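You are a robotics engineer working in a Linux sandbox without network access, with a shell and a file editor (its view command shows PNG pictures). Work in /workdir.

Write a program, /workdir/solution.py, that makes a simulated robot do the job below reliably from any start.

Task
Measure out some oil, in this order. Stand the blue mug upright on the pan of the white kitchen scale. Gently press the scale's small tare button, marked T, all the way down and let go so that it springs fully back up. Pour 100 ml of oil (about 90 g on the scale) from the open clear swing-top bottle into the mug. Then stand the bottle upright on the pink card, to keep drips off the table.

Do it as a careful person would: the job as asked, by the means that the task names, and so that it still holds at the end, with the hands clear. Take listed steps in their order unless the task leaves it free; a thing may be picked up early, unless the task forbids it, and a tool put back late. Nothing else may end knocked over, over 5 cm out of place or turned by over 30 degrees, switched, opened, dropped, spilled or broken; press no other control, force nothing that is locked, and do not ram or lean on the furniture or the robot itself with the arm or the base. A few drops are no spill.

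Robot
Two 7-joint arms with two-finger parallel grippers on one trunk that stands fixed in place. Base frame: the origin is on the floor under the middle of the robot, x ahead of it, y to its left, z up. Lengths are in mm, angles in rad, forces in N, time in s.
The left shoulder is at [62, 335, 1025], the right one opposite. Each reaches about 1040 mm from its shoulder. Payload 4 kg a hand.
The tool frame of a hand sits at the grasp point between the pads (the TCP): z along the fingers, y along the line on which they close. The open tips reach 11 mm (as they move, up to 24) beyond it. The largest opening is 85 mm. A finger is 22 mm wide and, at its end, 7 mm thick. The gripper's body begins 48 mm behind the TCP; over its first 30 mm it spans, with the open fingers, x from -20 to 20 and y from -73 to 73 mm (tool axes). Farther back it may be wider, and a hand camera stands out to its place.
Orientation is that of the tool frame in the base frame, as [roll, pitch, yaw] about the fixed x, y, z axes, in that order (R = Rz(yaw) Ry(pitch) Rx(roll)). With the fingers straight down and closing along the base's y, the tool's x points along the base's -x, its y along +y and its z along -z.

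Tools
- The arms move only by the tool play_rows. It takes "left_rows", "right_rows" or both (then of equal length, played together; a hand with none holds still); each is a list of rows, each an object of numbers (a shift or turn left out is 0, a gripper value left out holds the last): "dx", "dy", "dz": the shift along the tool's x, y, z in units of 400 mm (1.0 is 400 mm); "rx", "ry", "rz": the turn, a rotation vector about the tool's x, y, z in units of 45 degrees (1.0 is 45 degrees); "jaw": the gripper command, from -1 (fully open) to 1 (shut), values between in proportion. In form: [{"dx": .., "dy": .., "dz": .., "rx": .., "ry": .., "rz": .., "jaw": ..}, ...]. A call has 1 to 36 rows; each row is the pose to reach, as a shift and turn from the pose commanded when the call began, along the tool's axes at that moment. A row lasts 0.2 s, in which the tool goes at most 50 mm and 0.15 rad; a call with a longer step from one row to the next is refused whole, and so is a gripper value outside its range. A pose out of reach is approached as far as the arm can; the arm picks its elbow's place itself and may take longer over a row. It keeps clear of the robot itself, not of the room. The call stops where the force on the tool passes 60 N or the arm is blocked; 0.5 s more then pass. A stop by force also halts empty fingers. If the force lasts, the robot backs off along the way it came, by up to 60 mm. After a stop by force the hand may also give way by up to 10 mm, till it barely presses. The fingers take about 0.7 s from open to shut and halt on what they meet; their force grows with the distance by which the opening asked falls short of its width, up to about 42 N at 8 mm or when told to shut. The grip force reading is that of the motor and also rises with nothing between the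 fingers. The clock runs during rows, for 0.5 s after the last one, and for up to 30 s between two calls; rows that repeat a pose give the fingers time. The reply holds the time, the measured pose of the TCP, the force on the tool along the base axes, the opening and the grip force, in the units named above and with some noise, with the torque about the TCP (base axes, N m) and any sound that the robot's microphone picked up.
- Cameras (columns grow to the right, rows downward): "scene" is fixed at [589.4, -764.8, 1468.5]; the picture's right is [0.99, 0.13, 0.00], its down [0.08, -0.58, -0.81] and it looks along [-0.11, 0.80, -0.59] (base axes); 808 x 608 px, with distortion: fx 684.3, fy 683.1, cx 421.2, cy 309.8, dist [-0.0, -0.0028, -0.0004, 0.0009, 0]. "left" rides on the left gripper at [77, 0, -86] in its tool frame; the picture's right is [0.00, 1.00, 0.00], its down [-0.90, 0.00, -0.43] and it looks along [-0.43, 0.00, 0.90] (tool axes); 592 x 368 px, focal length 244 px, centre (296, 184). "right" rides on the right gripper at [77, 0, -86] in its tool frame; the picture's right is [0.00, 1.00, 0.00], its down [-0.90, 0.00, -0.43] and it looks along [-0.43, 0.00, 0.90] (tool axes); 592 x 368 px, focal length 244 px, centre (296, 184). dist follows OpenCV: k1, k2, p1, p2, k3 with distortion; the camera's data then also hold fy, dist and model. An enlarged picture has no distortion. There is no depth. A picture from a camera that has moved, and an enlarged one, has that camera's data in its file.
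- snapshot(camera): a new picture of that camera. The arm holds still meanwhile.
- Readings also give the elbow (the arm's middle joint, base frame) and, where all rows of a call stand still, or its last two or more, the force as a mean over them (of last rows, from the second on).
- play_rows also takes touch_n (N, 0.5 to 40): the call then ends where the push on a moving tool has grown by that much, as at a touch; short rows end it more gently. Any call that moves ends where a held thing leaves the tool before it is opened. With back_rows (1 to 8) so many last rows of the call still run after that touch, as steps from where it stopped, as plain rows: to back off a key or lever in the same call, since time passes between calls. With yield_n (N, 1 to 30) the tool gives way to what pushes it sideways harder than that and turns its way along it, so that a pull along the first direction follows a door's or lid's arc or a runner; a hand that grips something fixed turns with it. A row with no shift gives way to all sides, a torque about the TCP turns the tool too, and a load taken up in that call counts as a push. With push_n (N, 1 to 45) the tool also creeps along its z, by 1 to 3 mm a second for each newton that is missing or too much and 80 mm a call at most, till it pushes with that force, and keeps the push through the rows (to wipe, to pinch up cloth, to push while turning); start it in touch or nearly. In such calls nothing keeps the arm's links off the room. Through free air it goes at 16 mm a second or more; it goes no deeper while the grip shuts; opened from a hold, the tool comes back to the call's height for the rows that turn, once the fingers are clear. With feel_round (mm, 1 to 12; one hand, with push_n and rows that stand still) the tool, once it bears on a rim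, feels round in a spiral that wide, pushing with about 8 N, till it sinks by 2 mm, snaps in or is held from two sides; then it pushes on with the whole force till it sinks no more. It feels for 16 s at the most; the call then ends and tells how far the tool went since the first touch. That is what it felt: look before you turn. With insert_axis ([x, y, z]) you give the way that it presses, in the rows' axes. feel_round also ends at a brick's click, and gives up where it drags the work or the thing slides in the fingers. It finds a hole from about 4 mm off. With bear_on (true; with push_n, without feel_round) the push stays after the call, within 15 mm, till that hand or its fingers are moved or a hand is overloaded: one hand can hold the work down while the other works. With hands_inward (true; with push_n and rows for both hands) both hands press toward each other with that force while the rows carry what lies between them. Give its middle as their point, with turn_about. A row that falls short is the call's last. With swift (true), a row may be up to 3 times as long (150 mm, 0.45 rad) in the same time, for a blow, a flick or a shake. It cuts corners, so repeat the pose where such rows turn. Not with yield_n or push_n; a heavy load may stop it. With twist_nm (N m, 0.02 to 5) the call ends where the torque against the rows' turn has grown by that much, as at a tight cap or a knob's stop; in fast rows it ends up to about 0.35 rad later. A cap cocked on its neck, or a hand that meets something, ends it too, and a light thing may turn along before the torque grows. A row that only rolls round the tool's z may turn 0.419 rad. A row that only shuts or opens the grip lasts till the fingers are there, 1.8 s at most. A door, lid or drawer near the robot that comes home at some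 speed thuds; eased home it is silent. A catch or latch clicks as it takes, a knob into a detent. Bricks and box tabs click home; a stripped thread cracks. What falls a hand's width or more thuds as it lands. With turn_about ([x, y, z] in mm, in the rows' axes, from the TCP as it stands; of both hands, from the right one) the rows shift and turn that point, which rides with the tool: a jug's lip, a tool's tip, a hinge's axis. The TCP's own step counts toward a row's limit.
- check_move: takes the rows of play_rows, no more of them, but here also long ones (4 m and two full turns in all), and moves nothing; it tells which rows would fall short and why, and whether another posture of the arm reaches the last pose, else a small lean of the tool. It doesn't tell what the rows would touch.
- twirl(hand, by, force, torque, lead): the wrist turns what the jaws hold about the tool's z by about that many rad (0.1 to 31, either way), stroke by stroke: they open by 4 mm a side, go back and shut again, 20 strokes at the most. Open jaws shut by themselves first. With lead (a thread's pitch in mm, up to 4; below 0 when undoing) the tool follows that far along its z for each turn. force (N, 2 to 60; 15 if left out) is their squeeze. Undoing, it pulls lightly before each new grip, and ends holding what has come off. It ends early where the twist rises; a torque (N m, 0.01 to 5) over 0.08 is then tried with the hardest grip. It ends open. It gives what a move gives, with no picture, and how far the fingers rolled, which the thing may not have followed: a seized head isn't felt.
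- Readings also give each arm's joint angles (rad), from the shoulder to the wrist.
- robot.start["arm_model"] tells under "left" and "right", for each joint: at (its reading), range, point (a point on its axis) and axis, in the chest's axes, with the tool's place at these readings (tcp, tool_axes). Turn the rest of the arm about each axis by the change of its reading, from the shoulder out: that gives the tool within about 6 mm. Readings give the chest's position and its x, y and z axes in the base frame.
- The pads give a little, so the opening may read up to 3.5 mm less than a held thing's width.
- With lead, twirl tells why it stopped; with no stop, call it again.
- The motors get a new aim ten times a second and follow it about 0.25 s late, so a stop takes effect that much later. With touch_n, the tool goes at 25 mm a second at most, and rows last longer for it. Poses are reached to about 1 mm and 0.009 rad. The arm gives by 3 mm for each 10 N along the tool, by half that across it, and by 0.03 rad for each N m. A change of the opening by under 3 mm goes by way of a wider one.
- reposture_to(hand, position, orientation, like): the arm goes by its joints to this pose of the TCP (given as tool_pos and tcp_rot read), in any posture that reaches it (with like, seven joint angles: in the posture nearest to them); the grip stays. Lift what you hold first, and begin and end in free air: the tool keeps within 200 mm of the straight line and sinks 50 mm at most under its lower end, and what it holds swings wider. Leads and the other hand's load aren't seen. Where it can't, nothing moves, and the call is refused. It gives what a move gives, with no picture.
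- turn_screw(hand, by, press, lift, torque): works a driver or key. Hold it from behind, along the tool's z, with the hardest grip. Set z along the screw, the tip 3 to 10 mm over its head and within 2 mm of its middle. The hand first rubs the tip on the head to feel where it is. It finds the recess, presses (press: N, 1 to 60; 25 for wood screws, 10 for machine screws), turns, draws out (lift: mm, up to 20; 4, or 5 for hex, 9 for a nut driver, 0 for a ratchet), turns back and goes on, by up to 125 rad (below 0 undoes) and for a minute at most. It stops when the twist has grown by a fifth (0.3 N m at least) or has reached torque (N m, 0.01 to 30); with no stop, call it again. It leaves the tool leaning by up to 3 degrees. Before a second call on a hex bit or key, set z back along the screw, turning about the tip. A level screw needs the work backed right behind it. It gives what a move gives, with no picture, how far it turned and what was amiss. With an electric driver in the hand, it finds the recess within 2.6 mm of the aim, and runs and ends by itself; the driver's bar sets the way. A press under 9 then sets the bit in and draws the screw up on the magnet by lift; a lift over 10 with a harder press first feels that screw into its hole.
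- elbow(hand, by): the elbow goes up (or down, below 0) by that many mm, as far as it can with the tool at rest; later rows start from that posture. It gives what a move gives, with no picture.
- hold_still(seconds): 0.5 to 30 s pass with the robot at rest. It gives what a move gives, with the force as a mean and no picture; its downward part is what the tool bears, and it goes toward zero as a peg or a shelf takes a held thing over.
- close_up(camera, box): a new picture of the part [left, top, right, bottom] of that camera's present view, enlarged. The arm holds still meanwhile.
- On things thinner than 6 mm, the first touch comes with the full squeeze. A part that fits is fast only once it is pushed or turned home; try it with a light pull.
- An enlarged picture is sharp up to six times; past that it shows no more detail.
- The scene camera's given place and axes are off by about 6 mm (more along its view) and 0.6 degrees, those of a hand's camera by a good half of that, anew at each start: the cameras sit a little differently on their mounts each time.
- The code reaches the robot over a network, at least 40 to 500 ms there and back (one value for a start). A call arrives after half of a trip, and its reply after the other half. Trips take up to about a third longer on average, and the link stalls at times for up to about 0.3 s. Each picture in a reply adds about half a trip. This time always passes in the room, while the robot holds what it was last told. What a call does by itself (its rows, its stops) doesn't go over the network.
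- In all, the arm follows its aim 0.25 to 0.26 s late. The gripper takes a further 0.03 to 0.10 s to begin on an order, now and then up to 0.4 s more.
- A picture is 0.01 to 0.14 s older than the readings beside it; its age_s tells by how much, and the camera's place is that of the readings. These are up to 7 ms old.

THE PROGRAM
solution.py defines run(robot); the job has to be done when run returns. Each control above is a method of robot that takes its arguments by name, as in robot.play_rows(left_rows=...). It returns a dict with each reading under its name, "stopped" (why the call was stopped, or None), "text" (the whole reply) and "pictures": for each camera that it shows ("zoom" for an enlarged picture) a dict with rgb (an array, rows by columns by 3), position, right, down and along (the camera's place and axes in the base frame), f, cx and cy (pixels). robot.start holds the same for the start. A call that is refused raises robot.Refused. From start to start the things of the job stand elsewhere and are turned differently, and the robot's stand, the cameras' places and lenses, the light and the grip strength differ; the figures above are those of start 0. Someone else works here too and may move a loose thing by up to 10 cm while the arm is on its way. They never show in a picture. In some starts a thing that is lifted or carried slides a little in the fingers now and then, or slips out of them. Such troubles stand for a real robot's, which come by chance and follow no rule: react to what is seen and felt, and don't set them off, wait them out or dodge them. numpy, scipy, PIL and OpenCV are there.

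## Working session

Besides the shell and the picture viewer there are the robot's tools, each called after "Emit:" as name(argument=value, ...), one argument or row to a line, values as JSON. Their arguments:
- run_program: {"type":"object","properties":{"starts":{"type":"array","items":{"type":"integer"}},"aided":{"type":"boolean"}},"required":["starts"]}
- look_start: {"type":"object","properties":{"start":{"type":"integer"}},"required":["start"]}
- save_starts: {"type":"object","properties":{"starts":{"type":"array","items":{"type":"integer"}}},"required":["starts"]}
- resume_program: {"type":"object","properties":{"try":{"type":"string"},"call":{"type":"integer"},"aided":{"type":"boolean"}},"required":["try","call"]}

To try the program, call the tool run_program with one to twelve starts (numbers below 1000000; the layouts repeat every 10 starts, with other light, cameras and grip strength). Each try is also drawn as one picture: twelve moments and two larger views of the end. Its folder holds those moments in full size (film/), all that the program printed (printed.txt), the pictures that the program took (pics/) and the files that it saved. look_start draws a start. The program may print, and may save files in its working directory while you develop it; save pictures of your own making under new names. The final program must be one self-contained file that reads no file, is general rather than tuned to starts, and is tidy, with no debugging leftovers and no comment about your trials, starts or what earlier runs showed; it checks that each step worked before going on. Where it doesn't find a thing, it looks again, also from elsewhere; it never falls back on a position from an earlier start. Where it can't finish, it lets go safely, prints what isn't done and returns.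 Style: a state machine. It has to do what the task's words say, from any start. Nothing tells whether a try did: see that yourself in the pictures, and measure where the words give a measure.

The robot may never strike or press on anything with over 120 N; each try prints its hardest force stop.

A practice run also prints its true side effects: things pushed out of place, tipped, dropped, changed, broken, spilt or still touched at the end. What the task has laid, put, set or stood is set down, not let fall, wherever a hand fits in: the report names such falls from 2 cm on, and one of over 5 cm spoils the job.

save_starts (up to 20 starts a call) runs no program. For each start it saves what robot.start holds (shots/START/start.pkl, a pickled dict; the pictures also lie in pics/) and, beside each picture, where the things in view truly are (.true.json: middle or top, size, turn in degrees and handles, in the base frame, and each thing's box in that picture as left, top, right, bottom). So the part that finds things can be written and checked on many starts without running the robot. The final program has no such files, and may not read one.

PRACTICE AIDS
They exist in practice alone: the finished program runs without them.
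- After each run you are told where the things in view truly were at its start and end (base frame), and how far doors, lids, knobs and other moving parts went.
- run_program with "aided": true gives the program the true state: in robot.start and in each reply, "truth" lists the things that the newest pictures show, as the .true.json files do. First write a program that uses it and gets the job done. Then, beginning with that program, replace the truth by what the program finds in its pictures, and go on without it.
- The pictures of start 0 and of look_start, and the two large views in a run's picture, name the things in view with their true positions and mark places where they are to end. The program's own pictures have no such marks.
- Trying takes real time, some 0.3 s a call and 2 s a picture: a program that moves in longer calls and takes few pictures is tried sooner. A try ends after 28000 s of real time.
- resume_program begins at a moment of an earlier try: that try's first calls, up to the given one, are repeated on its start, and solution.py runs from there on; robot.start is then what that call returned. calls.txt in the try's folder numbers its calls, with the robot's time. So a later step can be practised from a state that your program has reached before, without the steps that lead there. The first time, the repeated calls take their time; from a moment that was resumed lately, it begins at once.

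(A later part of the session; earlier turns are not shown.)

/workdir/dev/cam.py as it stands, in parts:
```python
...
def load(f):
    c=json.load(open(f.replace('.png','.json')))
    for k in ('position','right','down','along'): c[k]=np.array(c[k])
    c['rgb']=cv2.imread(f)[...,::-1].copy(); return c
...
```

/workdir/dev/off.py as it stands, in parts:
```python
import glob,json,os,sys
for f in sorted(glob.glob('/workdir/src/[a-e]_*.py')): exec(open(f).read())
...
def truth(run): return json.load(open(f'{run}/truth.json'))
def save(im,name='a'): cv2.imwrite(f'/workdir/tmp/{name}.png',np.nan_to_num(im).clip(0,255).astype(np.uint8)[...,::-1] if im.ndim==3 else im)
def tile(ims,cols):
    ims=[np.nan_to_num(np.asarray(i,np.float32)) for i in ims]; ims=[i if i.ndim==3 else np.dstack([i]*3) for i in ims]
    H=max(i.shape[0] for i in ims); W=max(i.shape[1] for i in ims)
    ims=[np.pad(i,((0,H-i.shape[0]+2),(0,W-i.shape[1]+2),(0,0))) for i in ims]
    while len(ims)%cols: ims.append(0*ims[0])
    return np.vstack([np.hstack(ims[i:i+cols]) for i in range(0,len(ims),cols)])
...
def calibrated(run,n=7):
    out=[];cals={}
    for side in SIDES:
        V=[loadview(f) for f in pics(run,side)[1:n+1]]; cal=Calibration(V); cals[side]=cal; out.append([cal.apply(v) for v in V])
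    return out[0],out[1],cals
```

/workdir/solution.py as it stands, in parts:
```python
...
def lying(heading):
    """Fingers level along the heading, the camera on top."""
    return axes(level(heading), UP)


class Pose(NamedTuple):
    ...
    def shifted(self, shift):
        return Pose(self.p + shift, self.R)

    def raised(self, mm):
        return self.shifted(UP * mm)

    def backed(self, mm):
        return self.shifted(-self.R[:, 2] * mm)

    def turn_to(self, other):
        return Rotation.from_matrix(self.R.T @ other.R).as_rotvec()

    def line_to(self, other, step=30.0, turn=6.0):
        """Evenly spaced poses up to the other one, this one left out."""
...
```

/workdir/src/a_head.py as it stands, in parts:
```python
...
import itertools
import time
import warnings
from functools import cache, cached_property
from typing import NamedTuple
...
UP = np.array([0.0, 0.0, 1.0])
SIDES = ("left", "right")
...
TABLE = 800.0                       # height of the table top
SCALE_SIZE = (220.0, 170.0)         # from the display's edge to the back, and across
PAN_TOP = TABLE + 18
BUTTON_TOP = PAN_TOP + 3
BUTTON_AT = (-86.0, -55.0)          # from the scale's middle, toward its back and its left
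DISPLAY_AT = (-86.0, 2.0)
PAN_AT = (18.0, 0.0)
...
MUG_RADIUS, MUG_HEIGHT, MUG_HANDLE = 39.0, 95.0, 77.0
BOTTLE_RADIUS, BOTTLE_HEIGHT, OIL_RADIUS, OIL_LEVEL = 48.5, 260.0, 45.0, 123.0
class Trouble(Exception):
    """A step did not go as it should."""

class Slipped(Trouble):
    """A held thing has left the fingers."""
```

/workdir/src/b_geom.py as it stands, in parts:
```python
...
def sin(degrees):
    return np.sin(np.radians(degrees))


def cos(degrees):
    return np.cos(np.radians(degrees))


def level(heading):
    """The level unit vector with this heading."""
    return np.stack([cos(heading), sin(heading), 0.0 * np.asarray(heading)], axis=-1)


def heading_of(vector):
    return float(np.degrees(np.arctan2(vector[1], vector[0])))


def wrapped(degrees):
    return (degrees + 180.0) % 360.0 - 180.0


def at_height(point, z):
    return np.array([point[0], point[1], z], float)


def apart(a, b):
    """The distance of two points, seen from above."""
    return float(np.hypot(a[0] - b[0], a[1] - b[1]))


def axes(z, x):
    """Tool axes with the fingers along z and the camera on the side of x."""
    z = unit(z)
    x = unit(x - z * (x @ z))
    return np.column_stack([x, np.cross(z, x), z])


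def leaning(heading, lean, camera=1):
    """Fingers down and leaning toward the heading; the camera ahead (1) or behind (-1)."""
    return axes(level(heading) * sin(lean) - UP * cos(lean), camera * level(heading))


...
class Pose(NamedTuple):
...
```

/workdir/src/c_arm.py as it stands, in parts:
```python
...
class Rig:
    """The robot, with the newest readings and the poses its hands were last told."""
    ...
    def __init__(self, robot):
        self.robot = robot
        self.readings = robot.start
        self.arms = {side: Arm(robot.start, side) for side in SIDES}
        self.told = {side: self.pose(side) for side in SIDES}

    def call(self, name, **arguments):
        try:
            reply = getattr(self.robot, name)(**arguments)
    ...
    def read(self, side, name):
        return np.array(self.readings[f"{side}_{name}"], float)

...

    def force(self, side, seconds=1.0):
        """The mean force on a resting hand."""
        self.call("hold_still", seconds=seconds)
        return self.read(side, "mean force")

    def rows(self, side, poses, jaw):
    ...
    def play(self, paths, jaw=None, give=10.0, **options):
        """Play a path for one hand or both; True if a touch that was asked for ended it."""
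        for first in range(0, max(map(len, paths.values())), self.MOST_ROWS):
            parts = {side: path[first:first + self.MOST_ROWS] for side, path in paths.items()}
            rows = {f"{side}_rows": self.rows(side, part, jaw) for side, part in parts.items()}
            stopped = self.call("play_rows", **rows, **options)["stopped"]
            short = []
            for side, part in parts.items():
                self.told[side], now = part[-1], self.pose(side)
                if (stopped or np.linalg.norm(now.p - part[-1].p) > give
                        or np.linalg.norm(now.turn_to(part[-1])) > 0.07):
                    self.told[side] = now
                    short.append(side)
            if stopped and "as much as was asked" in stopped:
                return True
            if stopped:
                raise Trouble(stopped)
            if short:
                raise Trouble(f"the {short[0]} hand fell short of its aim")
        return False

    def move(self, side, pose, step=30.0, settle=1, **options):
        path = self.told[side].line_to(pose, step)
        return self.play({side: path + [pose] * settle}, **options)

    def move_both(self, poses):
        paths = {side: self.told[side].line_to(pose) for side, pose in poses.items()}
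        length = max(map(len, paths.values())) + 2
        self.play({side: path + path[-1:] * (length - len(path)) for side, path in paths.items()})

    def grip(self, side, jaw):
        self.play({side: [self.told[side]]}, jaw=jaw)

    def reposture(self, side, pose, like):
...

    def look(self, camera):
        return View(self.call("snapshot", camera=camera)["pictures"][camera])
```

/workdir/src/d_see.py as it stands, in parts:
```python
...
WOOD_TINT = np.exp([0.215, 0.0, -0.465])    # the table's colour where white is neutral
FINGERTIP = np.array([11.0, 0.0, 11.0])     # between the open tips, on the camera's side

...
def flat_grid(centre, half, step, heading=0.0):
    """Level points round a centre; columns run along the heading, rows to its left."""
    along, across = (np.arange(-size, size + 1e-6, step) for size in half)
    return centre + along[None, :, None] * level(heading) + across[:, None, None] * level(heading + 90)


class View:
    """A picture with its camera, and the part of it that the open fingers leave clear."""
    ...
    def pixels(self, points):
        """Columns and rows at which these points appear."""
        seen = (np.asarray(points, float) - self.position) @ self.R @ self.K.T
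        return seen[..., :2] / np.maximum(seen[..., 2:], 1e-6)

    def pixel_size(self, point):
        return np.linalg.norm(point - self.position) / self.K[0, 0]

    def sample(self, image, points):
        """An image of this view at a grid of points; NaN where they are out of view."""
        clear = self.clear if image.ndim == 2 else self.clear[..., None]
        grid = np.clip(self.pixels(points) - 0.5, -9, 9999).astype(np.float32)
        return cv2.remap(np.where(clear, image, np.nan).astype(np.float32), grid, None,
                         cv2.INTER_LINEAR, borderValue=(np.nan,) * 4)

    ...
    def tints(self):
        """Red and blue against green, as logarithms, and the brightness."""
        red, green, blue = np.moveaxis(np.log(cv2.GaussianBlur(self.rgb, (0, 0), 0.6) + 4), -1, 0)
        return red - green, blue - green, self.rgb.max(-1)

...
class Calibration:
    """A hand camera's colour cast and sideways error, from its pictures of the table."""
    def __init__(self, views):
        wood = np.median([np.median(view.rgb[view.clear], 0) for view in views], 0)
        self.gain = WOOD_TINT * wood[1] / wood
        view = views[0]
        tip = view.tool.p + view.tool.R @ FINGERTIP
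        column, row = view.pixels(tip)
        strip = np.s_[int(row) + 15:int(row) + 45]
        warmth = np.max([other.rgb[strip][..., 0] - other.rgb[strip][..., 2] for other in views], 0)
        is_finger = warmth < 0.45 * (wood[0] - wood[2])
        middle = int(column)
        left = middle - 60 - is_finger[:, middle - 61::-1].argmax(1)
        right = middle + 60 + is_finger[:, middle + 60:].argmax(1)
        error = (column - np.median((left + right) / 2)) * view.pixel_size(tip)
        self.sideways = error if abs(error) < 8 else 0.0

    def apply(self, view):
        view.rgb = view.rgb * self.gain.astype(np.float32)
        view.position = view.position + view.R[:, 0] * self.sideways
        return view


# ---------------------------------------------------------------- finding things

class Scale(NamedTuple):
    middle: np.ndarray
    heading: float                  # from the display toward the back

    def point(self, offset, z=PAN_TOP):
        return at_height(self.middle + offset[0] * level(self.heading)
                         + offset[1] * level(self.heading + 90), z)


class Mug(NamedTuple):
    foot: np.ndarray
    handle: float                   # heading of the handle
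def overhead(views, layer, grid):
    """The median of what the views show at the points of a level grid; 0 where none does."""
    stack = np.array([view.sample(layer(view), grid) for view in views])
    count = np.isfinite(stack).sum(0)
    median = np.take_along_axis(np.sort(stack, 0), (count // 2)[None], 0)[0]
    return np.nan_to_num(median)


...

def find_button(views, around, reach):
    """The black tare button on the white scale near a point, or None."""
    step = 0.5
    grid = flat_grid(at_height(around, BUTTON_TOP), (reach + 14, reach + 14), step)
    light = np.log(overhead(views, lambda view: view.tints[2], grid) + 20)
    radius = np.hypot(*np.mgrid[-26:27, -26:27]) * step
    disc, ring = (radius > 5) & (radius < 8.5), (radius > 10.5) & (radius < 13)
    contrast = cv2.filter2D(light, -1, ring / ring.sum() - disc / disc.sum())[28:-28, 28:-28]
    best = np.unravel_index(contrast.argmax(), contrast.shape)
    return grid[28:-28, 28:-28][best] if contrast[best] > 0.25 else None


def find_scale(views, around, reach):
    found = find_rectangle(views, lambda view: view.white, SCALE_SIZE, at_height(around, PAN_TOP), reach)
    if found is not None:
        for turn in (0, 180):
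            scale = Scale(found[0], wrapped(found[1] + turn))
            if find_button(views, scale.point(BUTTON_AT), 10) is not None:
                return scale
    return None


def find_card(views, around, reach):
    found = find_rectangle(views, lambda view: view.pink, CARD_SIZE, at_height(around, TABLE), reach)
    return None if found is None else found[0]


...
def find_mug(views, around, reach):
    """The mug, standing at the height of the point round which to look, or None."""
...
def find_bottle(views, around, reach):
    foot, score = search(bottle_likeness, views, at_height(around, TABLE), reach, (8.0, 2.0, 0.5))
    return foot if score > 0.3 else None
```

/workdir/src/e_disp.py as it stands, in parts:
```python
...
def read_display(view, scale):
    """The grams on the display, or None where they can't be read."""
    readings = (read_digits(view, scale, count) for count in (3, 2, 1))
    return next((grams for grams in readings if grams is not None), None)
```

```bash
cd /workdir && sed -i 's/^DISPLAY_AT = .*/DISPLAY_AT = (-86.0, 0.0)/' src/a_head.py && cat > src/f_clear.py <<'E'
# ---------------------------------------------------------------- keeping clear

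# The open hand and its wrist as balls: x, y, z in the tool's axes, and the radius.
HAND = np.array([(x, side * y, z, radius) for side in (-1, 1) for x, y, z, radius in [
    (0, 46, 0, 12), (0, 50, -30, 15), (0, 54, -62, 23), (82, 25, -100, 22)]] + [
    (0, 0, -85, 40), (-32, 0, -103, 25), (0, 0, -135, 42), (0, 0, -190, 48), (0, 0, -250, 50), (0, 0, -310, 55)])


def raised_points(near, far):
    """Points above the table, from two pictures taken at one height, one behind the other."""
    step = 2.0
    grid = flat_grid(at_height(near.position, TABLE) + (350, 0, 0), (560, 560), step)
    images = [view.sample(view.rgb, grid) for view in (near, far)]
    seen = [np.isfinite(image[..., 0]) for image in images]
    both = seen[0] & seen[1]
    images[1] *= np.median(images[0][both] / (images[1][both] + 1), 0)
    matcher = cv2.StereoSGBM_create(minDisparity=-8, numDisparities=112, blockSize=3, P1=300, P2=1500,
                                    disp12MaxDiff=1, uniquenessRatio=10, speckleWindowSize=30, speckleRange=1)
    shift = matcher.compute(*[np.nan_to_num(image).clip(0, 255).astype(np.uint8) for image in images]) / 16
    partner = np.clip(np.arange(shift.shape[1]) - shift.round().astype(int), 0, shift.shape[1] - 1)
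    inner = [ndimage.binary_erosion(mask, iterations=4) for mask in seen]
    plain = np.nan_to_num(near.sample(np.maximum(near.pink, near.white), grid)) > 0.5
    good = (shift > 0) & inner[0] & np.take_along_axis(inner[1], partner, 1)
    good &= ~ndimage.binary_opening(plain, iterations=6)        # nothing to match on a plain patch
    share = shift[good] * step / (shift[good] * step + np.linalg.norm(near.position - far.position))
    return grid[good] + (near.position - grid[good]) * share[:, None]


class Clutter:
    """What else stands on the table, as columns of points."""

    CELL, CORNER, SHAPE, LOWEST = 5.0, np.array([200.0, -800.0]), (220, 320), TABLE + 45

    def __init__(self, sweeps):
        maps = []
        for far, near in itertools.chain(*map(itertools.pairwise, sweeps)):
            points = raised_points(near, far)
            cells = ((points[:, :2] - self.CORNER) // self.CELL).astype(int)
            inside = ((cells >= 0) & (cells < self.SHAPE)).all(1)
            maps.append(np.zeros(self.SHAPE))
            np.maximum.at(maps[-1], tuple(cells[inside].T), points[inside, 2])
        heights = np.sort(maps, 0)[-2]                          # two pairs have to agree
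        patches, _ = ndimage.label(ndimage.binary_dilation(heights > self.LOWEST))
        cells = np.argwhere((heights > self.LOWEST) & (np.bincount(patches.ravel())[patches] > 12))
        self.tops = np.column_stack([self.CORNER + (cells + 0.5) * self.CELL, heights[tuple(cells.T)]])

    def leave_out(self, foot, radius, height):
        """Forget the points that belong to one of the job's own things."""
        near = np.linalg.norm(self.tops[:, :2] - foot[:2], axis=1) < radius
        self.tops = self.tops[~near | (self.tops[:, 2] > foot[2] + height + 25)]
        self.__dict__.pop("solid", None)

    @cached_property
    def solid(self):
        columns = (self.tops[:, None] - UP * np.arange(0, 400, 12)[:, None]).reshape(-1, 3)
        return cKDTree(columns[columns[:, 2] > TABLE])

    def hand_room(self, positions, turns):
        """For each position and orientation of a hand, how far it is from the clutter."""
        balls = np.asarray(positions)[:, None] + HAND[:, :3] @ np.swapaxes(turns, 1, 2)
        return (self.solid.query(balls, distance_upper_bound=150)[0] - HAND[:, 3]).min(1).clip(max=60)

    def body_room(self, feet, radius, fence=np.empty((0, 3))):
        """How far an upright body at each foot is from the clutter and a fence of further points."""
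        return cKDTree(np.vstack([self.tops, fence])[:, :2]).query(feet[..., :2])[0] - radius


def scale_fence(scale):
    """The scale's outline, and a line from it to the table's edge, where there is no way past."""
    half = np.array(SCALE_SIZE) / 2
    outline = flat_grid(scale.middle, half, 10.0, scale.heading).reshape(-1, 3)
    return np.vstack([outline, scale.middle - np.arange(0, 600, 10)[:, None] * level(scale.heading)])


def widest_way(clutter, scale, begin, goal, heading):
    """Poses that bring the bottle from the hand's pose to a goal and heading, well clear of things."""
    step, first = 8.0, heading_of(begin.R[:, 2])
    grid = flat_grid(at_height((begin.p + goal) / 2, begin.p[2]), np.abs(goal - begin.p)[:2] / 2 + (300, 100), step)
    points = grid.reshape(-1, 3)

    def turns(where):
        gone, left = (np.linalg.norm((where - end)[:, :2], axis=1) for end in (begin.p, goal))
        headings = first + wrapped(heading - first) * gone / (gone + left + 1e-6)
        return np.stack([np.broadcast_to(UP, where.shape), level(headings - 90), level(headings)], axis=-1)

    room = np.minimum(clutter.body_room(points, BOTTLE_RADIUS, scale_fence(scale)),
                      clutter.hand_room(points, turns(points)) + 10)
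    cost = 1 + np.exp((24 - room.clip(max=60)) / 7)
    pairs = cKDTree(points).query_pairs(2.3 * step, output_type="ndarray").T
    lengths = np.linalg.norm(points[pairs[0]] - points[pairs[1]], axis=1)
    graph = sparse.csr_matrix((lengths * cost[pairs].mean(0), pairs), (len(points),) * 2)
    source, node = (np.linalg.norm((points - end)[:, :2], axis=1).argmin() for end in (begin.p, goal))
    before = dijkstra(graph, directed=False, indices=source, return_predecessors=True)[1]
    way = [at_height(goal, begin.p[2])]
    while (node := before[node]) not in (source, -9999):
        way.append(points[node])
    way = np.array([begin.p] * 3 + way[::-1] + way[:1] * 3)
    way = ndimage.uniform_filter1d(way, 3, axis=0, mode="nearest")
    return list(map(Pose, way, turns(way)))


E
cat > src/g_job.py <<'E'
# ---------------------------------------------------------------- poses

# Joint angles that name an arm's postures: fingers down, and fingers level.
STEEP = {"left": (0.2, 0.4, 0.0, 1.0, 0.0, 1.1, 0.0), "right": (0.0, 0.4, 0.0, 1.0, 0.0, 1.1, 0.0)}
LYING = {"left": (-0.9, 1.2, -1.2, 1.5, -0.8, 0.5, 2.1), "right": (0.46, 0.91, -0.18, 1.58, -0.65, -1.1, 0.5)}

OPEN, SHUT = -1.0, 1.0
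HIGH = TABLE + 430                  # a hand this high is above everything on the table
MUG_GRIP, MUG_LEAN, MUG_LIFT = 75.0, 20.0, 36.0
NECK_GRIP, BOTTLE_LIFT = 241.0, 28.0
POUR_HEADING = -75.0                # the way the bottle tips
NECK_HEADING = POUR_HEADING + 15    # the left hand's fingers on the neck
BRING_HEADING = 50.0                # the right hand's fingers as it brings the bottle
OIL_GRAMS = 91.0


def vantage(side, point):
    """A high pose from which the hand's camera has the point in view."""
    across = max(point[1] + 200, 200) if side == "left" else min(point[1] - 60, -200)
    return Pose(np.array([np.clip(point[0] - 240, 240, 720), across, HIGH]), leaning(0, 33))


def pour_poses(mug, tilt, gap=0.0):
    """Both hands' poses for a tilt of the bottle; the lip comes over the mug as it tips."""
    ahead = level(POUR_HEADING)
    axis, under = cos(tilt) * UP + sin(tilt) * ahead, cos(tilt) * ahead - sin(tilt) * UP
    across = np.cross(axis, under)
    lip = at_height(mug - ahead * (8 + 200 * max(0, 1 - sin(tilt) / sin(75))),
                    TABLE + max(150, 80 + 215 * cos(tilt) + BOTTLE_RADIUS * sin(tilt)))
    base = lip - 12 * under - BOTTLE_HEIGHT * axis
    turn = NECK_HEADING - POUR_HEADING
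    prop = axes((across * cos(20) - axis * sin(20)) * cos(8) + under * sin(8), -under)
    return {"left": Pose(base + NECK_GRIP * axis, axes(under * cos(turn) + across * sin(turn), axis)),
            "right": Pose(base + 45 * axis + (BOTTLE_RADIUS + gap) * under - 11 * prop[:, 0], prop)}


# ---------------------------------------------------------------- the job

class Job:
    """The job as a state machine: each state is a method that returns the next state."""

    MOST_TROUBLES, MOST_VISITS = 6, 12

    def __init__(self, robot):
        self.rig = Rig(robot)
        self.scale = self.mug = self.bottle = self.card = self.clutter = None
        self.postures = dict.fromkeys(SIDES)
        self.carrier = "right"      # the hand that is to take the bottle
        self.tilt = None            # of the bottle, while the right hand props it
        self.tared = self.poured = False
        self.troubles = 0

    def run(self):
        state, visits = self.survey, Counter()
        while state is not None:
            name = state.__name__
            visits[name] += 1
            try:
                if visits[name] > self.MOST_VISITS:
                    self.troubles = self.MOST_TROUBLES
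                    raise Trouble("no headway")
                state = state()
            except Trouble as trouble:
                print(f"Trouble in {name}: {trouble}")
                self.troubles += 1
                self.let_go()
                state = self.survey if self.troubles < self.MOST_TROUBLES else self.give_up

    # ------------------------------------------------------------ what is known

    @property
    def mug_stands_on_pan(self):
        return (self.mug is not None and self.mug.foot[2] == PAN_TOP
                and apart(self.mug.foot, self.scale.point(PAN_AT)) < 35)

    @property
    def bottle_stands_on_card(self):
        return self.bottle is not None and self.card is not None and apart(self.bottle, self.card) < 25

    @property
    def station(self):
        """Where the bottle changes hands, and from where it is tipped."""
        return at_height(pour_poses(self.mug.foot, 0)["left"].p, TABLE)

    def next_step(self):
        if not self.mug_stands_on_pan:
            return self.take_mug
        if not self.tared:
            return self.tare
        if not (self.poured and self.bottle_stands_on_card):
            at_station = apart(self.bottle, self.station) < 110
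            self.carrier = "left" if self.poured or at_station else "right"
            return self.take_bottle
        return self.finish

    # ------------------------------------------------------------ states

    def survey(self):
        """Sweep both hand cameras over the table, on other lanes each time."""
        rig = self.rig
        lanes = {side: y + (0, -70, 70)[self.troubles % 3] for side, y in zip(SIDES, (210, -210))}

        def stop(side, x):
            R = leaning(0, np.interp(x, (260, 740), (30, 50)))
            return Pose(np.array([x, lanes[side], HIGH + 114]) - R @ CAMERA_AT, R)

        if self.postures["left"] is None:
            rig.move_both({side: Pose(np.array([380, 1.4 * lanes[side], HIGH]), rig.told[side].R)
                           for side in SIDES}, give=80)
        for side in SIDES:
            self.steepen(side, stop(side, 740))
        sweeps = {side: [] for side in SIDES}
        for x in range(740, 259, -80):
            rig.move_both({side: stop(side, x) for side in SIDES})
            for side in SIDES:
                sweeps[side].append(rig.snapshot(side))
        for side, sweep in sweeps.items():
            rig.calibrate(side, sweep)

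        views, middle, reach = sweeps["left"] + sweeps["right"], np.array([700, -50, TABLE]), (450, 560)
        self.scale = need(find_scale(views, middle, reach), "the scale")
        self.mug = need(find_mug(views, self.scale.middle, (120, 100)) or find_mug(views, middle, reach), "the mug")
        self.bottle = need(find_bottle(views, middle, reach), "the bottle")
        self.card = find_card(views, middle, reach) or self.card
        self.clutter = Clutter(sweeps.values())
        self.clutter.leave_out(self.mug.foot, MUG_HANDLE + 15, MUG_HEIGHT)
        self.clutter.leave_out(self.bottle, BOTTLE_RADIUS + 17, BOTTLE_HEIGHT)
        return self.next_step()
E
echo
```

```text
(no output)
```

```bash
cd /workdir && python - <<'E'
s=open('src/f_clear.py').read()
a=s.index('    def body_room'); 
s=s[:a]+'''    def body_room(self, feet, radius, fence):
        """How far an upright body at each foot is from the clutter and a fence of further points."""
        return cKDTree(np.vstack([self.tops, *fence])[:, :2]).query(feet[..., :2])[0] - radius

    def widest_way(self, begin, goal, radius, fence=()):
        """Poses that carry an upright body at one height from pose to pose, well clear of things."""
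        step = 8.0
        half = np.abs(goal.p - begin.p)[:2] / 2 + (300, 100)
        points = flat_grid(at_height((begin.p + goal.p) / 2, begin.p[2]), half, step).reshape(-1, 3)

        def distances(where):
            return [np.linalg.norm((where - end.p)[:, :2], axis=1) for end in (begin, goal)]

        def turns(where):
            gone, left = distances(where)
            return begin.R @ Rotation.from_rotvec(np.outer(gone / (gone + left + 1e-6), begin.turn_to(goal))).as_matrix()

        room = np.minimum(self.body_room(points, radius, fence), self.hand_room(points, turns(points)) + 10)
        cost = 1 + np.exp((24 - room) / 7)
        pairs = cKDTree(points).query_pairs(2.3 * step, output_type="ndarray").T
        lengths = np.linalg.norm(points[pairs[0]] - points[pairs[1]], axis=1)
        graph = sparse.csr_matrix((lengths * cost[pairs].mean(0), pairs), (len(points),) * 2)
        first, node = np.argmin(distances(points), axis=1)
        before = dijkstra(graph, directed=False, indices=first, return_predecessors=True)[1]
        way = [at_height(goal.p, begin.p[2])] * 3
        while node != first:
            way.append(points[node])
            node = before[node]
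        way = ndimage.uniform_filter1d([begin.p] * 2 + way[::-1], 3, axis=0, mode="nearest")
        poses = [begin, *map(Pose, way, turns(way)), goal]
        return [pose for a, b in itertools.pairwise(poses) for pose in a.line_to(b)]


def scale_fence(scale):
    """The scale, and a line from it to the table's edge, since there is no way past on that side."""
    return [flat_grid(scale.middle, np.array(SCALE_SIZE) / 2, 10.0, scale.heading).reshape(-1, 3),
            scale.middle - np.arange(0, 600, 10)[:, None] * level(scale.heading)]


'''
s=s.replace('''    def hand_room(self, positions, turns):
''','''    def path_room(self, poses):
        return self.hand_room(*map(np.array, zip(*poses))).min()

    def hand_room(self, positions, turns):
''').replace("np.asarray(positions)[:, None]","positions[:, None]")
open('src/f_clear.py','w').write(s)

c=open('src/c_arm.py').read()
c=c[:c.index('    def look(self, camera)')]+'''    def look(self, side):
        """A picture from a hand's camera, corrected as far as the camera has been calibrated."""
        view = View(self.call("snapshot", camera=side)["pictures"][side], self.pose(side))
        return self.cameras[side].apply(view) if side in self.cameras else view

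    def zoom(self, side, point, reach):
        """An enlarged picture of what lies within reach of a point."""
        camera = self.cameras[side]
        box = camera.box(self.pose(side), point, reach)
        return camera.apply(View(self.call("close_up", camera=side, box=box)["pictures"]["zoom"]))


'''
c=c.replace('''        self.told = {side: self.pose(side) for side in SIDES}
''','''        self.told = {side: self.pose(side) for side in SIDES}
        self.holds = {}             # the opening of each hand that holds something
        self.cameras = {}           # the calibration of each hand's camera
''')
c=c.replace('''            if stopped and "as much as was asked" in stopped:
''','''            self.check_holds()
            if stopped and "as much as was asked" in stopped:
''')
c=c.replace('''    def move(self, side''','''    def check_holds(self):
        for side, width in list(self.holds.items()):
            if self.read(side, "width") < 0.6 * width:
                del self.holds[side]
                raise Trouble(f"what the {side} hand held has slipped out of it")

    def move(self, side''')
c=c.replace('''    def move_both(self, poses):''','''    def move_both(self, poses, **options):''').replace("for side, path in paths.items()})\n\n    def grip","for side, path in paths.items()}, **options)\n\n    def grip")
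c=c.replace('''    def force(self, side, seconds=1.0):
        """The mean force on a resting hand."""
        self.call("hold_still", seconds=seconds)
        return self.read(side, "mean force")
''','''    def load(self, side):
        """The downward force on a resting hand, as a mean."""
        self.call("hold_still", seconds=0.8)
        self.check_holds()
        return -self.read(side, "mean force")[2]

    def room(self, side, poses):
        return self.arms[side].room(poses, self.read(side, "joint angles"))
''')
open('src/c_arm.py','w').write(c)

h=open('src/a_head.py').read()
h=h[:h.index('class Slipped')]+'''def need(found, name):
    if found is None:
        raise Trouble(f"{name} was not seen")
    return found


'''
h=h.replace("import time\n","").replace("from functools","from collections import Counter\nfrom functools")
open('src/a_head.py','w').write(h)

d=open('src/d_see.py').read()
d=d.replace('''FINGERTIP = ''','''CAMERA_AT = np.array([77.0, 0.0, -86.0])    # in the tool's axes
FINGERTIP = ''')
d=d.replace('''        view = views[0]
''','''        self.sample = view = views[0]
''')
d=d.replace('''        return view


# ---------------------------------------------------------------- finding''','''        return view

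    def box(self, tool, point, reach):
        """The part of the picture round a point, with the hand at the given pose."""
        view = self.sample
        point = view.tool.p + view.tool.R @ tool.R.T @ (point - tool.p)
        size, half = np.array(view.clear.shape[::-1]), reach / view.pixel_size(point)
        middle = np.clip(view.pixels(point), half, size - half)
        return np.r_[middle - half, middle + half].astype(int).tolist()


# ---------------------------------------------------------------- finding''')
d=d.replace('''                         + offset[1] * level(self.heading + 90), z)
''','''                         + offset[1] * level(self.heading + 90), z)

    def with_button_at(self, button):
        return Scale(self.middle + button - self.point(BUTTON_AT, BUTTON_TOP), self.heading)
''')
d=d.replace("if find_button(views, scale.point(BUTTON_AT), 10) is not None:","if any(find_button([view], scale.point(BUTTON_AT), 14) is not None for view in views[::-1]):")
d=d.replace('''    light = np.log(overhead(views, lambda view: view.tints[2], grid) + 20)
''','''    light = view.sample(view.tints[2], grid)
    if np.isnan(light).mean() > 0.5:
        return None
    light = np.log(np.nan_to_num(light, nan=np.nanmedian(light)) + 20)
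''').replace("def find_button(views,","def find_button(view,").replace("find_button([view],","find_button(view,")
open('src/d_see.py','w').write(d)

g=open('src/g_job.py').read()
g=g[:g.index('    # ------------------------------------------------------------ states')]
g=g.replace("MOST_TROUBLES, MOST_VISITS = 6, 12","MOST_TROUBLES, MOST_VISITS = 6, 30")
g=g.replace('''        self.carrier = "right" ''','''        self.carrier = "right" ''').replace('''        self.tared = self.poured''','''        self.flow_tilt = None       # at which the oil last ran
        self.mug_heading = None     # of the right hand as it stands the mug down
        self.grams = 0
        self.tared = self.poured''')
g+='''    # ------------------------------------------------------------ states

    def survey(self):
        """Sweep both hand cameras over the table, on other lanes after each trouble."""
        rig = self.rig
        lanes = {side: y + (0, -70, 70)[self.troubles % 3] for side, y in zip(SIDES, (210, -210))}

        def stop(side, x):
            R = leaning(0, np.interp(x, (260, 740), (30, 50)))
            return Pose(np.array([x, lanes[side], HIGH + 114]) - R @ CAMERA_AT, R)

        if not any(self.postures.values()):
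            rig.move_both({side: Pose(np.array([380, 1.4 * lanes[side], HIGH]), rig.told[side].R)
                           for side in SIDES}, give=100)
        for side in SIDES:
            self.steepen(side, stop(side, 740))
        sweeps = {side: [] for side in SIDES}
        for x in range(740, 259, -80):
            rig.move_both({side: stop(side, x) for side in SIDES})
            for side in SIDES:
                sweeps[side].append(rig.look(side))
        for side, sweep in sweeps.items():
            if side not in rig.cameras:
                rig.cameras[side] = Calibration(sweep)
                sweeps[side] = [rig.cameras[side].apply(view) for view in sweep]

        views, middle, reach = sweeps["left"] + sweeps["right"], np.array([700, -50, TABLE]), (450, 560)
        self.scale = need(find_scale(views, middle, reach), "the scale")
        self.mug = need(find_mug(views, self.scale.middle, (80, 60)) or find_mug(views, middle, reach), "the mug")
        self.bottle = need(find_bottle(views, middle, reach), "the bottle")
        self.note_card(find_card(views, middle, reach))
        self.clutter = Clutter(sweeps.values())
        self.clutter.leave_out(self.mug.foot, MUG_HANDLE + 15, MUG_HEIGHT)
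        self.clutter.leave_out(self.bottle, BOTTLE_RADIUS + 17, BOTTLE_HEIGHT)
        return self.next_step()

    def take_mug(self):
        rig = self.rig
        self.steepen("left", vantage("left", self.scale.middle))
        grasp, self.mug_heading = self.choose_mug_grasp()
        for distance, reach in ((170, 130), (75, 60)):
            rig.move("right", grasp.backed(distance), settle=2)
            before = self.mug
            self.mug = need(find_mug([rig.look("right")], before.foot, (reach, reach)), "the mug")
            if apart(self.mug.foot, before.foot) > 20 or abs(wrapped(self.mug.handle - before.handle)) > 20:
                rig.move("right", grasp.backed(170))
                return self.take_mug
            grasp = Pose(self.mug.foot + UP * MUG_GRIP, grasp.R)
        self.grasp("right", grasp, 2 * MUG_RADIUS, TABLE + MUG_GRIP + MUG_LIFT)
        return self.place_mug

    def place_mug(self):
        rig = self.rig

        def way_to_pan():
            over = Pose(self.scale.point(PAN_AT, rig.told["right"].p[2]), leaning(self.mug_heading, MUG_LEAN))
            return self.clutter.widest_way(rig.told["right"], over, MUG_RADIUS + 20)

        self.carry("right", [pose for pose in way_to_pan() if apart(pose.p, self.scale.middle) > 240])
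        scale = find_scale([rig.look("left")], self.scale.middle, (240, 220))
        if scale is not None and apart(scale.middle, self.scale.middle) > 15:
            self.scale = scale
        self.carry("right", way_to_pan())
        foot = at_height(rig.told["right"].p, PAN_TOP)
        self.set_down("right", PAN_TOP + MUG_GRIP)
        self.mug = need(find_mug([rig.look("right")], foot, (40, 40)), "the mug on the pan")
        self.steepen("right", vantage("right", self.bottle))
        return self.next_step()

    def tare(self):
        rig = self.rig
        R = leaning(self.scale.heading - 10, 0)
        above = Pose(self.scale.point(BUTTON_AT, BUTTON_TOP + 140), R)
        self.steepen("left", above.raised(120))
        rig.move("left", above, settle=2)
        button = need(find_button(rig.look("left"), self.scale.point(BUTTON_AT), 25), "the tare button")
        self.scale = self.scale.with_button_at(button)
        touch = Pose(button + UP * SHUT_TIPS, R)
        rig.grip("left", SHUT)
        rig.move("left", touch.raised(8), step=20, settle=2)
        rest = rig.load("left")
        rig.move("left", touch.raised(-4), step=1, touch_n=1.5)
        while rest - rig.load("left") < PRESS_FORCE:
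            if rig.told["left"].p[2] < touch.p[2] - 10:
                raise Trouble("the tare button was not felt")
            rig.move("left", rig.told["left"].raised(-1.2))
        rig.move("left", touch.raised(15), step=4)
        rig.move("left", above, settle=2)
        rig.grip("left", OPEN)
        for shift in ((0, 0, 0), (-35, 0, 0), (-35, 45, 0), (0, 45, 40)):
            rig.move("left", above.shifted(shift))
            grams = self.read_scale("left")
            if grams is not None:
                break
        if need(grams, "the display") > 1:
            return self.tare
        self.tared = True
        self.steepen("left", vantage("left", self.scale.middle))
        return self.next_step()

    def take_bottle(self):
        rig, side = self.rig, self.carrier
        self.lay(side)
        grasp = self.choose_neck_grasp(side)
        for look, reach in ((grasp.backed(150).raised(50), 130), (grasp.backed(85), 50)):
            rig.move(side, look.shifted(self.bottle + UP * NECK_GRIP - grasp.p), settle=2)
            before = self.bottle
            self.bottle = need(find_bottle([rig.look(side)], before, (reach, reach)), "the bottle")
            if apart(self.bottle, before) > 25:
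                rig.move(side, grasp.backed(150).raised(50))
                return self.take_bottle
        self.grasp(side, Pose(self.bottle + UP * NECK_GRIP, grasp.R), NECK_WIDTH, TABLE + NECK_GRIP + BOTTLE_LIFT)
        if side == "right":
            return self.bring_bottle
        return self.place_bottle if self.poured else self.prop_bottle

    def bring_bottle(self):
        self.carry("right", self.bottle_way("right", self.station, BRING_HEADING))
        self.set_down("right", TABLE + NECK_GRIP)
        self.bottle = self.station
        self.rig.move("right", self.prop_ready())
        return self.next_step()

    def prop_bottle(self):
        """Set the right hand's shut fingers under the bottle's body, and tip it to short of pouring."""
        rig = self.rig
        self.carry("left", rig.told["left"].line_to(pour_poses(self.mug.foot, 0)["left"], step=10))
        self.lay("right")
        rig.move("right", self.prop_ready(), jaw=SHUT)
        rig.move("right", pour_poses(self.mug.foot, 0, gap=25)["right"], step=15)
        self.tilt = 0.0
        rig.move("right", pour_poses(self.mug.foot, 0)["right"], step=4)
        self.tip_to(58)
        if rig.load("right") < 2.5:
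            raise Trouble("the bottle does not rest on the right hand")
        mug = need(find_mug([rig.look("left")], self.mug.foot, (40, 40)), "the mug")
        if apart(mug.foot, self.mug.foot) > 20:
            raise Trouble("the mug has moved")
        self.mug = mug
        self.tip_to(74)
        button = find_button(rig.look("left"), self.scale.point(BUTTON_AT), 15)
        if button is not None:
            self.scale = self.scale.with_button_at(button)
        return self.weigh

    def weigh(self):
        """Read the scale while no oil runs; tipping back moves any glare off the display."""
        self.rig.call("hold_still", seconds=2)
        while (grams := self.read_scale("left")) is None:
            if self.tilt < 55:
                raise Trouble("the display cannot be read")
            self.tip_to(self.tilt - 4)
        if grams > self.grams + 40 or grams < self.grams - 15:
            raise Trouble(f"the display shows {grams} g, which cannot be the oil")
        self.grams = grams
        self.poured = grams >= OIL_GRAMS - 3
        return self.right_bottle if self.poured else self.pour

    def pour(self):
        """Tip on in small steps, holding the flow to a rate that falls as the amount is neared."""
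        rig = self.rig
        self.tip_to(max(self.tilt, 74) if self.flow_tilt is None else self.flow_tilt - 0.6)
        first, then, rate, misses = self.grams, rig.readings["t"], 0.0, 0
        while self.grams < OIL_GRAMS and misses < 2:
            if self.tilt > MOST_TILT:
                raise Trouble("no oil arrives in the mug")
            wanted = np.clip((OIL_GRAMS - self.grams) / 6, 0.9, 4.5)
            step = 0.6 if self.grams < 2 and first < 2 else np.clip((wanted - rate) * 0.09, -0.8, 0.4)
            self.tip_to(self.tilt + (step if misses == 0 else 0.2))
            grams, now = self.read_scale("left"), rig.readings["t"]
            if grams is None or not -10 <= grams - self.grams <= 15 * (now - then):
                misses += 1
            else:
                rate = (grams - self.grams) / (now - then)
                self.grams, then, misses = grams, now, 0
        self.flow_tilt = self.tilt
        self.tip_to(self.tilt - 7, step=3)
        return self.weigh

    def right_bottle(self):
        self.unprop()
        self.steepen("right", vantage("right", self.card))
        return self.place_bottle

    def place_bottle(self):
        rig = self.rig
        self.note_card(find_card([rig.look("right")], self.card, (190, 190)))
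        way = self.bottle_way("left", *self.choose_card_place())
        self.carry("left", [pose for pose in way if apart(pose.p, self.card) > 190])
        self.note_card(find_card([rig.look("right")], self.card, (190, 190)))
        foot, heading = self.choose_card_place()
        self.carry("left", self.bottle_way("left", foot, heading))
        self.set_down("left", TABLE + NECK_GRIP)
        self.bottle = need(find_bottle([rig.look("left")], foot, (40, 40)), "the bottle on the card")
        rig.move("left", self.lying_rest("left"))
        self.note_card(find_card([rig.look("right")], self.card, (190, 190)))
        return self.next_step()

    def finish(self):
        print(f"Done: {self.grams} g of oil are in the mug, and the bottle stands on the card.")

    def give_up(self):
        placed = self.scale is not None and self.mug_stands_on_pan
        steps = {"standing the mug on the scale": placed, "taring": self.tared,
                 f"pouring ({self.grams} g so far)": self.poured,
                 "standing the bottle on the card": self.poured and self.bottle_stands_on_card}
        print("Not done:", "; ".join(name for name, done in steps.items() if not done) or "the last check")

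    # ------------------------------------------------------------ choices

    def choose_mug_grasp(self):
        """The grasp beside the handle that leaves the arm most room, and the heading to end with."""
        def option(offset):
            grasp = Pose(self.mug.foot + UP * MUG_GRIP, leaning(self.mug.handle + offset, MUG_LEAN))
            heading = np.clip(offset - 35, 0, 80)
            end = Pose(self.scale.point(PAN_AT, PAN_TOP + MUG_GRIP), leaning(heading, MUG_LEAN))
            path = self.through("right", grasp.backed(170), grasp, end, end.backed(100))
            return self.merit("right", path), grasp, heading
        return best_of(map(option, (10, -10, 30, -25, 45, 155, 135, 175)), "grasp on the mug")

    def choose_neck_grasp(self, side):
        def option(heading):
            grasp = Pose(self.bottle + UP * NECK_GRIP, lying(heading))
            path = self.through(side, grasp.backed(150).raised(50), grasp.backed(85), grasp, grasp.raised(BOTTLE_LIFT))
            return self.merit(side, path), grasp
        usual = 10 if side == "right" else NECK_HEADING
        return best_of((option(usual + turn) for turn in (0, 10, -10, 20, -20, 30, -30, 40, -40)),
                       "grasp on the bottle")[0]

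    def choose_card_place(self):
        """The spot near the card's middle with most room, and the left hand's heading there."""
        spots = flat_grid(self.card, (8, 8), 4.0).reshape(-1, 3)
        room = self.clutter.body_room(spots, BOTTLE_RADIUS, scale_fence(self.scale)).clip(max=20)
        foot = spots[np.argmax(room - 0.3 * np.linalg.norm(spots - self.card, axis=1))]

        def option(heading):
            end = Pose(foot + UP * NECK_GRIP, lying(heading))
            return self.merit("left", self.through("left", end, end.backed(120))), foot, heading
        return best_of((option(NECK_HEADING + turn) for turn in (-10, 0, -20, 10, -30, -40)), "way to the card")

    def through(self, side, *poses):
        return [pose for a, b in itertools.pairwise((self.rig.told[side], *poses))
                for pose in a.line_to(b, step=40, turn=15)]

    def merit(self, side, path):
        """Up to 1 for a path that keeps well off the joints' limits and the clutter; below 0 if it cannot."""
        return min(1, self.rig.room(side, path) / 0.35 - 0.01, (self.clutter.path_room(path[len(path) // 4:]) + 10) / 45)

    # ------------------------------------------------------------ skills

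    def note_card(self, card):
        """Keep the card's last known place while something hides it."""
        self.card = need(self.card if card is None else card, "the card")

    def read_scale(self, side):
        return read_display(self.rig.zoom(side, self.scale.point(DISPLAY_AT), 50), self.scale)

    def lying_rest(self, side):
        if side == "right":
            return Pose(np.array([640, -200, HIGH - 30]), lying(10))
        return Pose(self.scale.point((-115, 345), HIGH - 40), lying(NECK_HEADING))

    def steepen(self, side, pose):
        """Bring a hand to a high pose with its fingers down."""
        rig = self.rig
        if self.postures[side] is STEEP:
            if rig.told[side].p[2] < HIGH - 170:
                rig.move(side, Pose(at_height(rig.told[side].p, HIGH - 150), rig.told[side].R))
            rig.move(side, pose, settle=2)
            return
        if self.postures[side] is LYING:
            rig.move(side, self.lying_rest(side), give=60)
        rig.reposture(side, pose, STEEP[side])
        self.postures[side] = STEEP

    def lay(self, side):
        """Bring an arm into the posture with its fingers level."""
        if self.postures[side] is not LYING:
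            self.rig.reposture(side, self.lying_rest(side), LYING[side])
            self.postures[side] = LYING

    def grasp(self, side, pose, width, height):
        """Close in along the fingers, grip, lift to a height, and check that the thing came along."""
        rig = self.rig
        rig.move(side, pose.backed(65), step=10)
        if rig.move(side, pose, step=5, settle=2, touch_n=4):
            raise Trouble("the fingers met something on their way in")
        rig.grip(side, SHUT)
        if abs(rig.read(side, "width") - width) > 6:
            raise Trouble(f"the {side} hand closed on {rig.read(side, 'width'):.0f} mm, not {width:.0f}")
        rig.holds[side] = rig.read(side, "width")
        self.carry(side, pose.line_to(Pose(at_height(pose.p, height), pose.R), step=6))
        if rig.load(side) < 1.5:
            raise Trouble(f"the {side} hand has lifted no weight")

    def carry(self, side, way):
        if way:
            self.rig.play({side: way + way[-1:] * 2})

    def bottle_way(self, side, foot, heading):
        begin = self.rig.told[side]
        goal = Pose(at_height(foot, TABLE + NECK_GRIP + BOTTLE_LIFT), lying(heading))
        return self.clutter.widest_way(begin, goal, BOTTLE_RADIUS, scale_fence(self.scale))

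    def set_down(self, side, height):
        """Lower the held thing until it is borne, at about this height of the hand; then leave it."""
        rig = self.rig
        weight = rig.load(side)
        lowest = Pose(at_height(rig.told[side].p, height - 8), rig.told[side].R)
        press = 1.0 if self.postures[side] is STEEP else 3.0
        for _ in range(4):
            touched = rig.move(side, lowest, step=2, touch_n=2)
            if touched:
                rig.move(side, rig.told[side].raised(-press))
            if rig.load(side) < weight - 1.2:
                return self.release(side)
        raise Trouble(f"nothing bears what the {side} hand holds")

    def release(self, side):
        self.rig.holds.pop(side, None)
        self.rig.grip(side, OPEN)
        self.rig.told[side] = self.rig.pose(side)
        self.rig.move(side, self.rig.told[side].backed(110), step=12, settle=2)

    def prop_ready(self):
        return pour_poses(self.mug.foot, 0, gap=25)["right"].backed(110).raised(60)

    def tip_to(self, tilt, step=2.0):
        tilts = np.linspace(self.tilt, tilt, int(abs(tilt - self.tilt) // step) + 2)[1:]
        for part in np.array_split(tilts, len(tilts) // 15 + 1):
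            poses = [pour_poses(self.mug.foot, angle) for angle in part]
            self.rig.play({side: [pose[side] for pose in poses] for side in SIDES}, give=25)
            self.tilt = part[-1]

    def unprop(self):
        """Tip the bottle back upright and take the right hand from under it."""
        if "left" in self.rig.holds:
            self.tip_to(0)
            self.rig.move("right", pour_poses(self.mug.foot, 0, gap=25)["right"], step=8)
        self.tilt = None
        self.rig.move("right", self.prop_ready(), step=15)
        self.rig.grip("right", OPEN)

    def let_go(self):
        """After a trouble: stand down whatever is held, and take the hands away from it."""
        def free(side):
            if side in self.rig.holds:
                self.set_down(side, TABLE + (MUG_GRIP if self.postures[side] is STEEP else NECK_GRIP))
            elif self.rig.told[side].p[2] < HIGH - 120:
                self.release(side)

        actions = [partial(free, side) for side in SIDES]
        for action in actions if self.tilt is None else [self.unprop, actions[0]]:
            try:
                action()
            except Trouble as trouble:
                print(f"Trouble while letting go: {trouble}")


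def run(robot):
    Job(robot).run()
'''
g=g.replace('''OIL_GRAMS = 91.0
''','''OIL_GRAMS, MOST_TILT = 91, 96.0
NECK_WIDTH = 35.0
SHUT_TIPS = 23.5                    # how far the shut fingers reach beyond the grasp point
PRESS_FORCE = 4.0                   # well over what the button's spring bears at its stop


def best_of(options, name):
    """Of (merit, ...) tuples, the first with the highest merit, less the merit."""
    merit, *choice = max(options, key=lambda option: option[0])
    if merit < 0:
        raise Trouble(f"there is no free {name}")
    return choice
''')
open('src/g_job.py','w').write(g)
h=open('src/a_head.py').read().replace("cache, cached_property","cache, cached_property, partial"); open('src/a_head.py','w').write(h)
E
cat > dev/aid.py <<'E'

# ======== dev harness
import json, time
np.set_printoptions(precision=1,suppress=True,linewidth=200)
T={}; LOG=[]; RIG=[]
_call=Rig.call
def call(self,name,**k):
    if not RIG: RIG.append(self)
    r=_call(self,name,**k)
    for t in r.get('truth',[]) or []: T[t['name']]=t
    if r.get('stopped'): print('   stop:',r['stopped'][:150])
    if name in ('snapshot','close_up'):
        LOG.append({'cam':k['camera'],'kind':name,'truth':{n:T.get(n) for n in ('mug','swing-top bottle','order card','kitchen scale')}}); json.dump(LOG,open('log.json','w'))
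    return r
Rig.call=call
def tmug():
    m=T['mug']; return Mug(at_height(np.array(m['centre'])-19*level(m['yaw']),m['foot_top_z'][0]),m['yaw'])
_fm,_fb,_fc,_fs=find_mug,find_bottle,find_card,find_scale
def find_mug(views,around,reach):
    m=_fm(views,around,reach)
    if 'mug' not in T: print('   mug',m); return m
    t=tmug(); print('   mug',len(views),None if m is None else ((m.foot-t.foot),round(wrapped(m.handle-t.handle))),'true',t.foot,t.handle)
    if OVERRIDE: return t if abs(t.foot[2]-around[2])<5 and apart(t.foot,around)<reach[0]*1.5 else None
    return m
def find_bottle(views,around,reach):
    m=_fb(views,around,reach)
    if 'swing-top bottle' not in T: print('   bottle',m); return m
    t=at_height(T['swing-top bottle']['centre'],TABLE); print('   bottle',len(views),None if m is None else m-t,'true',t)
    return t if OVERRIDE else m
def find_card(views,around,reach):
    m=_fc(views,around,reach)
    if 'order card' not in T: print('   card',m); return m
    t=at_height(T['order card']['centre'],TABLE); print('   card',len(views),None if m is None else m-t,'true',t)
    return t if OVERRIDE else m
def find_scale(views,around,reach):
    m=_fs(views,around,reach)
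    if 'kitchen scale' not in T: print('   scale',m); return m
    t=Scale(at_height(T['kitchen scale']['centre'],PAN_TOP),T['kitchen scale']['yaw']+90); print('   scale',len(views),None if m is None else (m.middle-t.middle,round(m.heading,1)),'true',t.middle)
    return t if OVERRIDE and m is None else m
def wrap(name):
    f=getattr(Job,name)
    def g(self,*a,**k):
        if name in STATES: print(f"[{self.rig.readings['t']}] {name}")
        r=f(self,*a,**k)
        if name=='read_scale': print(f"   t={self.rig.readings['t']} tilt {self.tilt and round(self.tilt,2)} reads {r}")
        if name.startswith('choose'): print('   ',name,[round(heading_of(x.R[:,2])) if isinstance(x,Pose) else x for x in ([r] if isinstance(r,Pose) else r)])
        if name in('set_down','grasp'): print('   ',name,a[0],self.rig.pose(a[0]).p,self.rig.read(a[0],'width'),self.rig.read(a[0],'joint angles'))
        return r
    g.__name__=name; setattr(Job,name,g)
STATES='survey take_mug place_mug tare take_bottle bring_bottle prop_bottle weigh pour right_bottle place_bottle let_go'.split()
for n in STATES+'read_scale choose_mug_grasp choose_neck_grasp choose_card_place set_down grasp'.split(): wrap(n)
_best=best_of
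def best_of(options,name):
    o=list(options); print('    merits',np.round([x[0] for x in o],2).tolist()); return _best(o,name)
E
cat > dev/mk2.sh <<'E'
#!/bin/sh
cd /workdir
case $1 in
 final) cat src/*.py > solution.py;;
 over) (cat src/*.py dev/aid.py; echo OVERRIDE=True) > solution.py;;
 *) (cat src/*.py dev/aid.py; echo OVERRIDE=False) > solution.py;;
esac
python -m py_compile solution.py
E
chmod +x dev/mk2.sh; dev/mk2.sh over; sed -i 's/\[a-e\]_/[a-g]_/' dev/off.py
cat > dev/t10.py <<'E'
exec(open('/workdir/dev/off.py').read())
def draw(c,extra=()):
    im=np.zeros((220,320,3),np.uint8); i=((c.tops[:,:2]-c.CORNER)//5).astype(int)
    im[i[:,0],i[:,1]]=cv2.applyColorMap(((c.tops[:,2]-790)/400*255).clip(0,255).astype(np.uint8)[:,None],cv2.COLORMAP_TURBO)[:,0,::-1]
    im=cv2.resize(im,None,fx=2,fy=2,interpolation=0)
    for pts,r,col in extra:
        for p in pts: cv2.circle(im,tuple(int(v) for v in ((p[:2]-c.CORNER)/2.5)[::-1]),int(r/2.5),col,1)
    return im[::-1,::-1]
if __name__=='__main__':
  out=[]
  for s in (30,33,35,36):
    run=f'runs/013_start{s}'; T=truth(run); L,R,cals=calibrated(run); t=time.time()
    c=Clutter([L,R]); t1=time.time(); B=at_height(T['swing-top bottle']['centre'],800); M=at_height(T['mug']['centre'],800)-19*level(T['mug']['yaw'])
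    c.leave_out(B,65,260); c.leave_out(M,92,95); sc=Scale(at_height(T['kitchen scale']['centre'],818),0)
    st=pour_poses(sc.point(PAN_AT),0)['left'].p
    w=c.widest_way(Pose(B+UP*269,lying(10)),Pose(at_height(st,1069),lying(50)),48.5,scale_fence(sc)); t2=time.time()
    w2=c.widest_way(Pose(at_height(st,1069),lying(-60)),Pose(at_height(T['order card']['centre'],1069),lying(-70)),48.5,scale_fence(sc))
    print(t1-t,t2-t1,len(w),c.path_room(w),c.body_room(np.array([p.p for p in w]),48.5,[]).min(),c.body_room(np.array([p.p for p in w2]),48.5,[]).min())
    out.append(draw(c,[(scale_fence(sc)[0],0,(90,90,90)),([p.p for p in w],0,(255,255,255)),([p.p for p in w2],0,(255,0,255)),([B,st,w2[-1].p],48,(255,255,0))]))
  save(tile(out,2))
E
sed -i 's/^import glob,json,os,sys/import glob,json,os,sys,time/' dev/off.py; python dev/t10.py
```

```text
Traceback (most recent call last):
  File "/workdir/dev/t10.py", line 14, in <module>
    c.leave_out(B,65,260); c.leave_out(M,92,95); sc=Scale(at_height(T['kitchen scale']['centre'],818),0)
                                                                    ~^^^^^^^^^^^^^^^^^
KeyError: 'kitchen scale'
```

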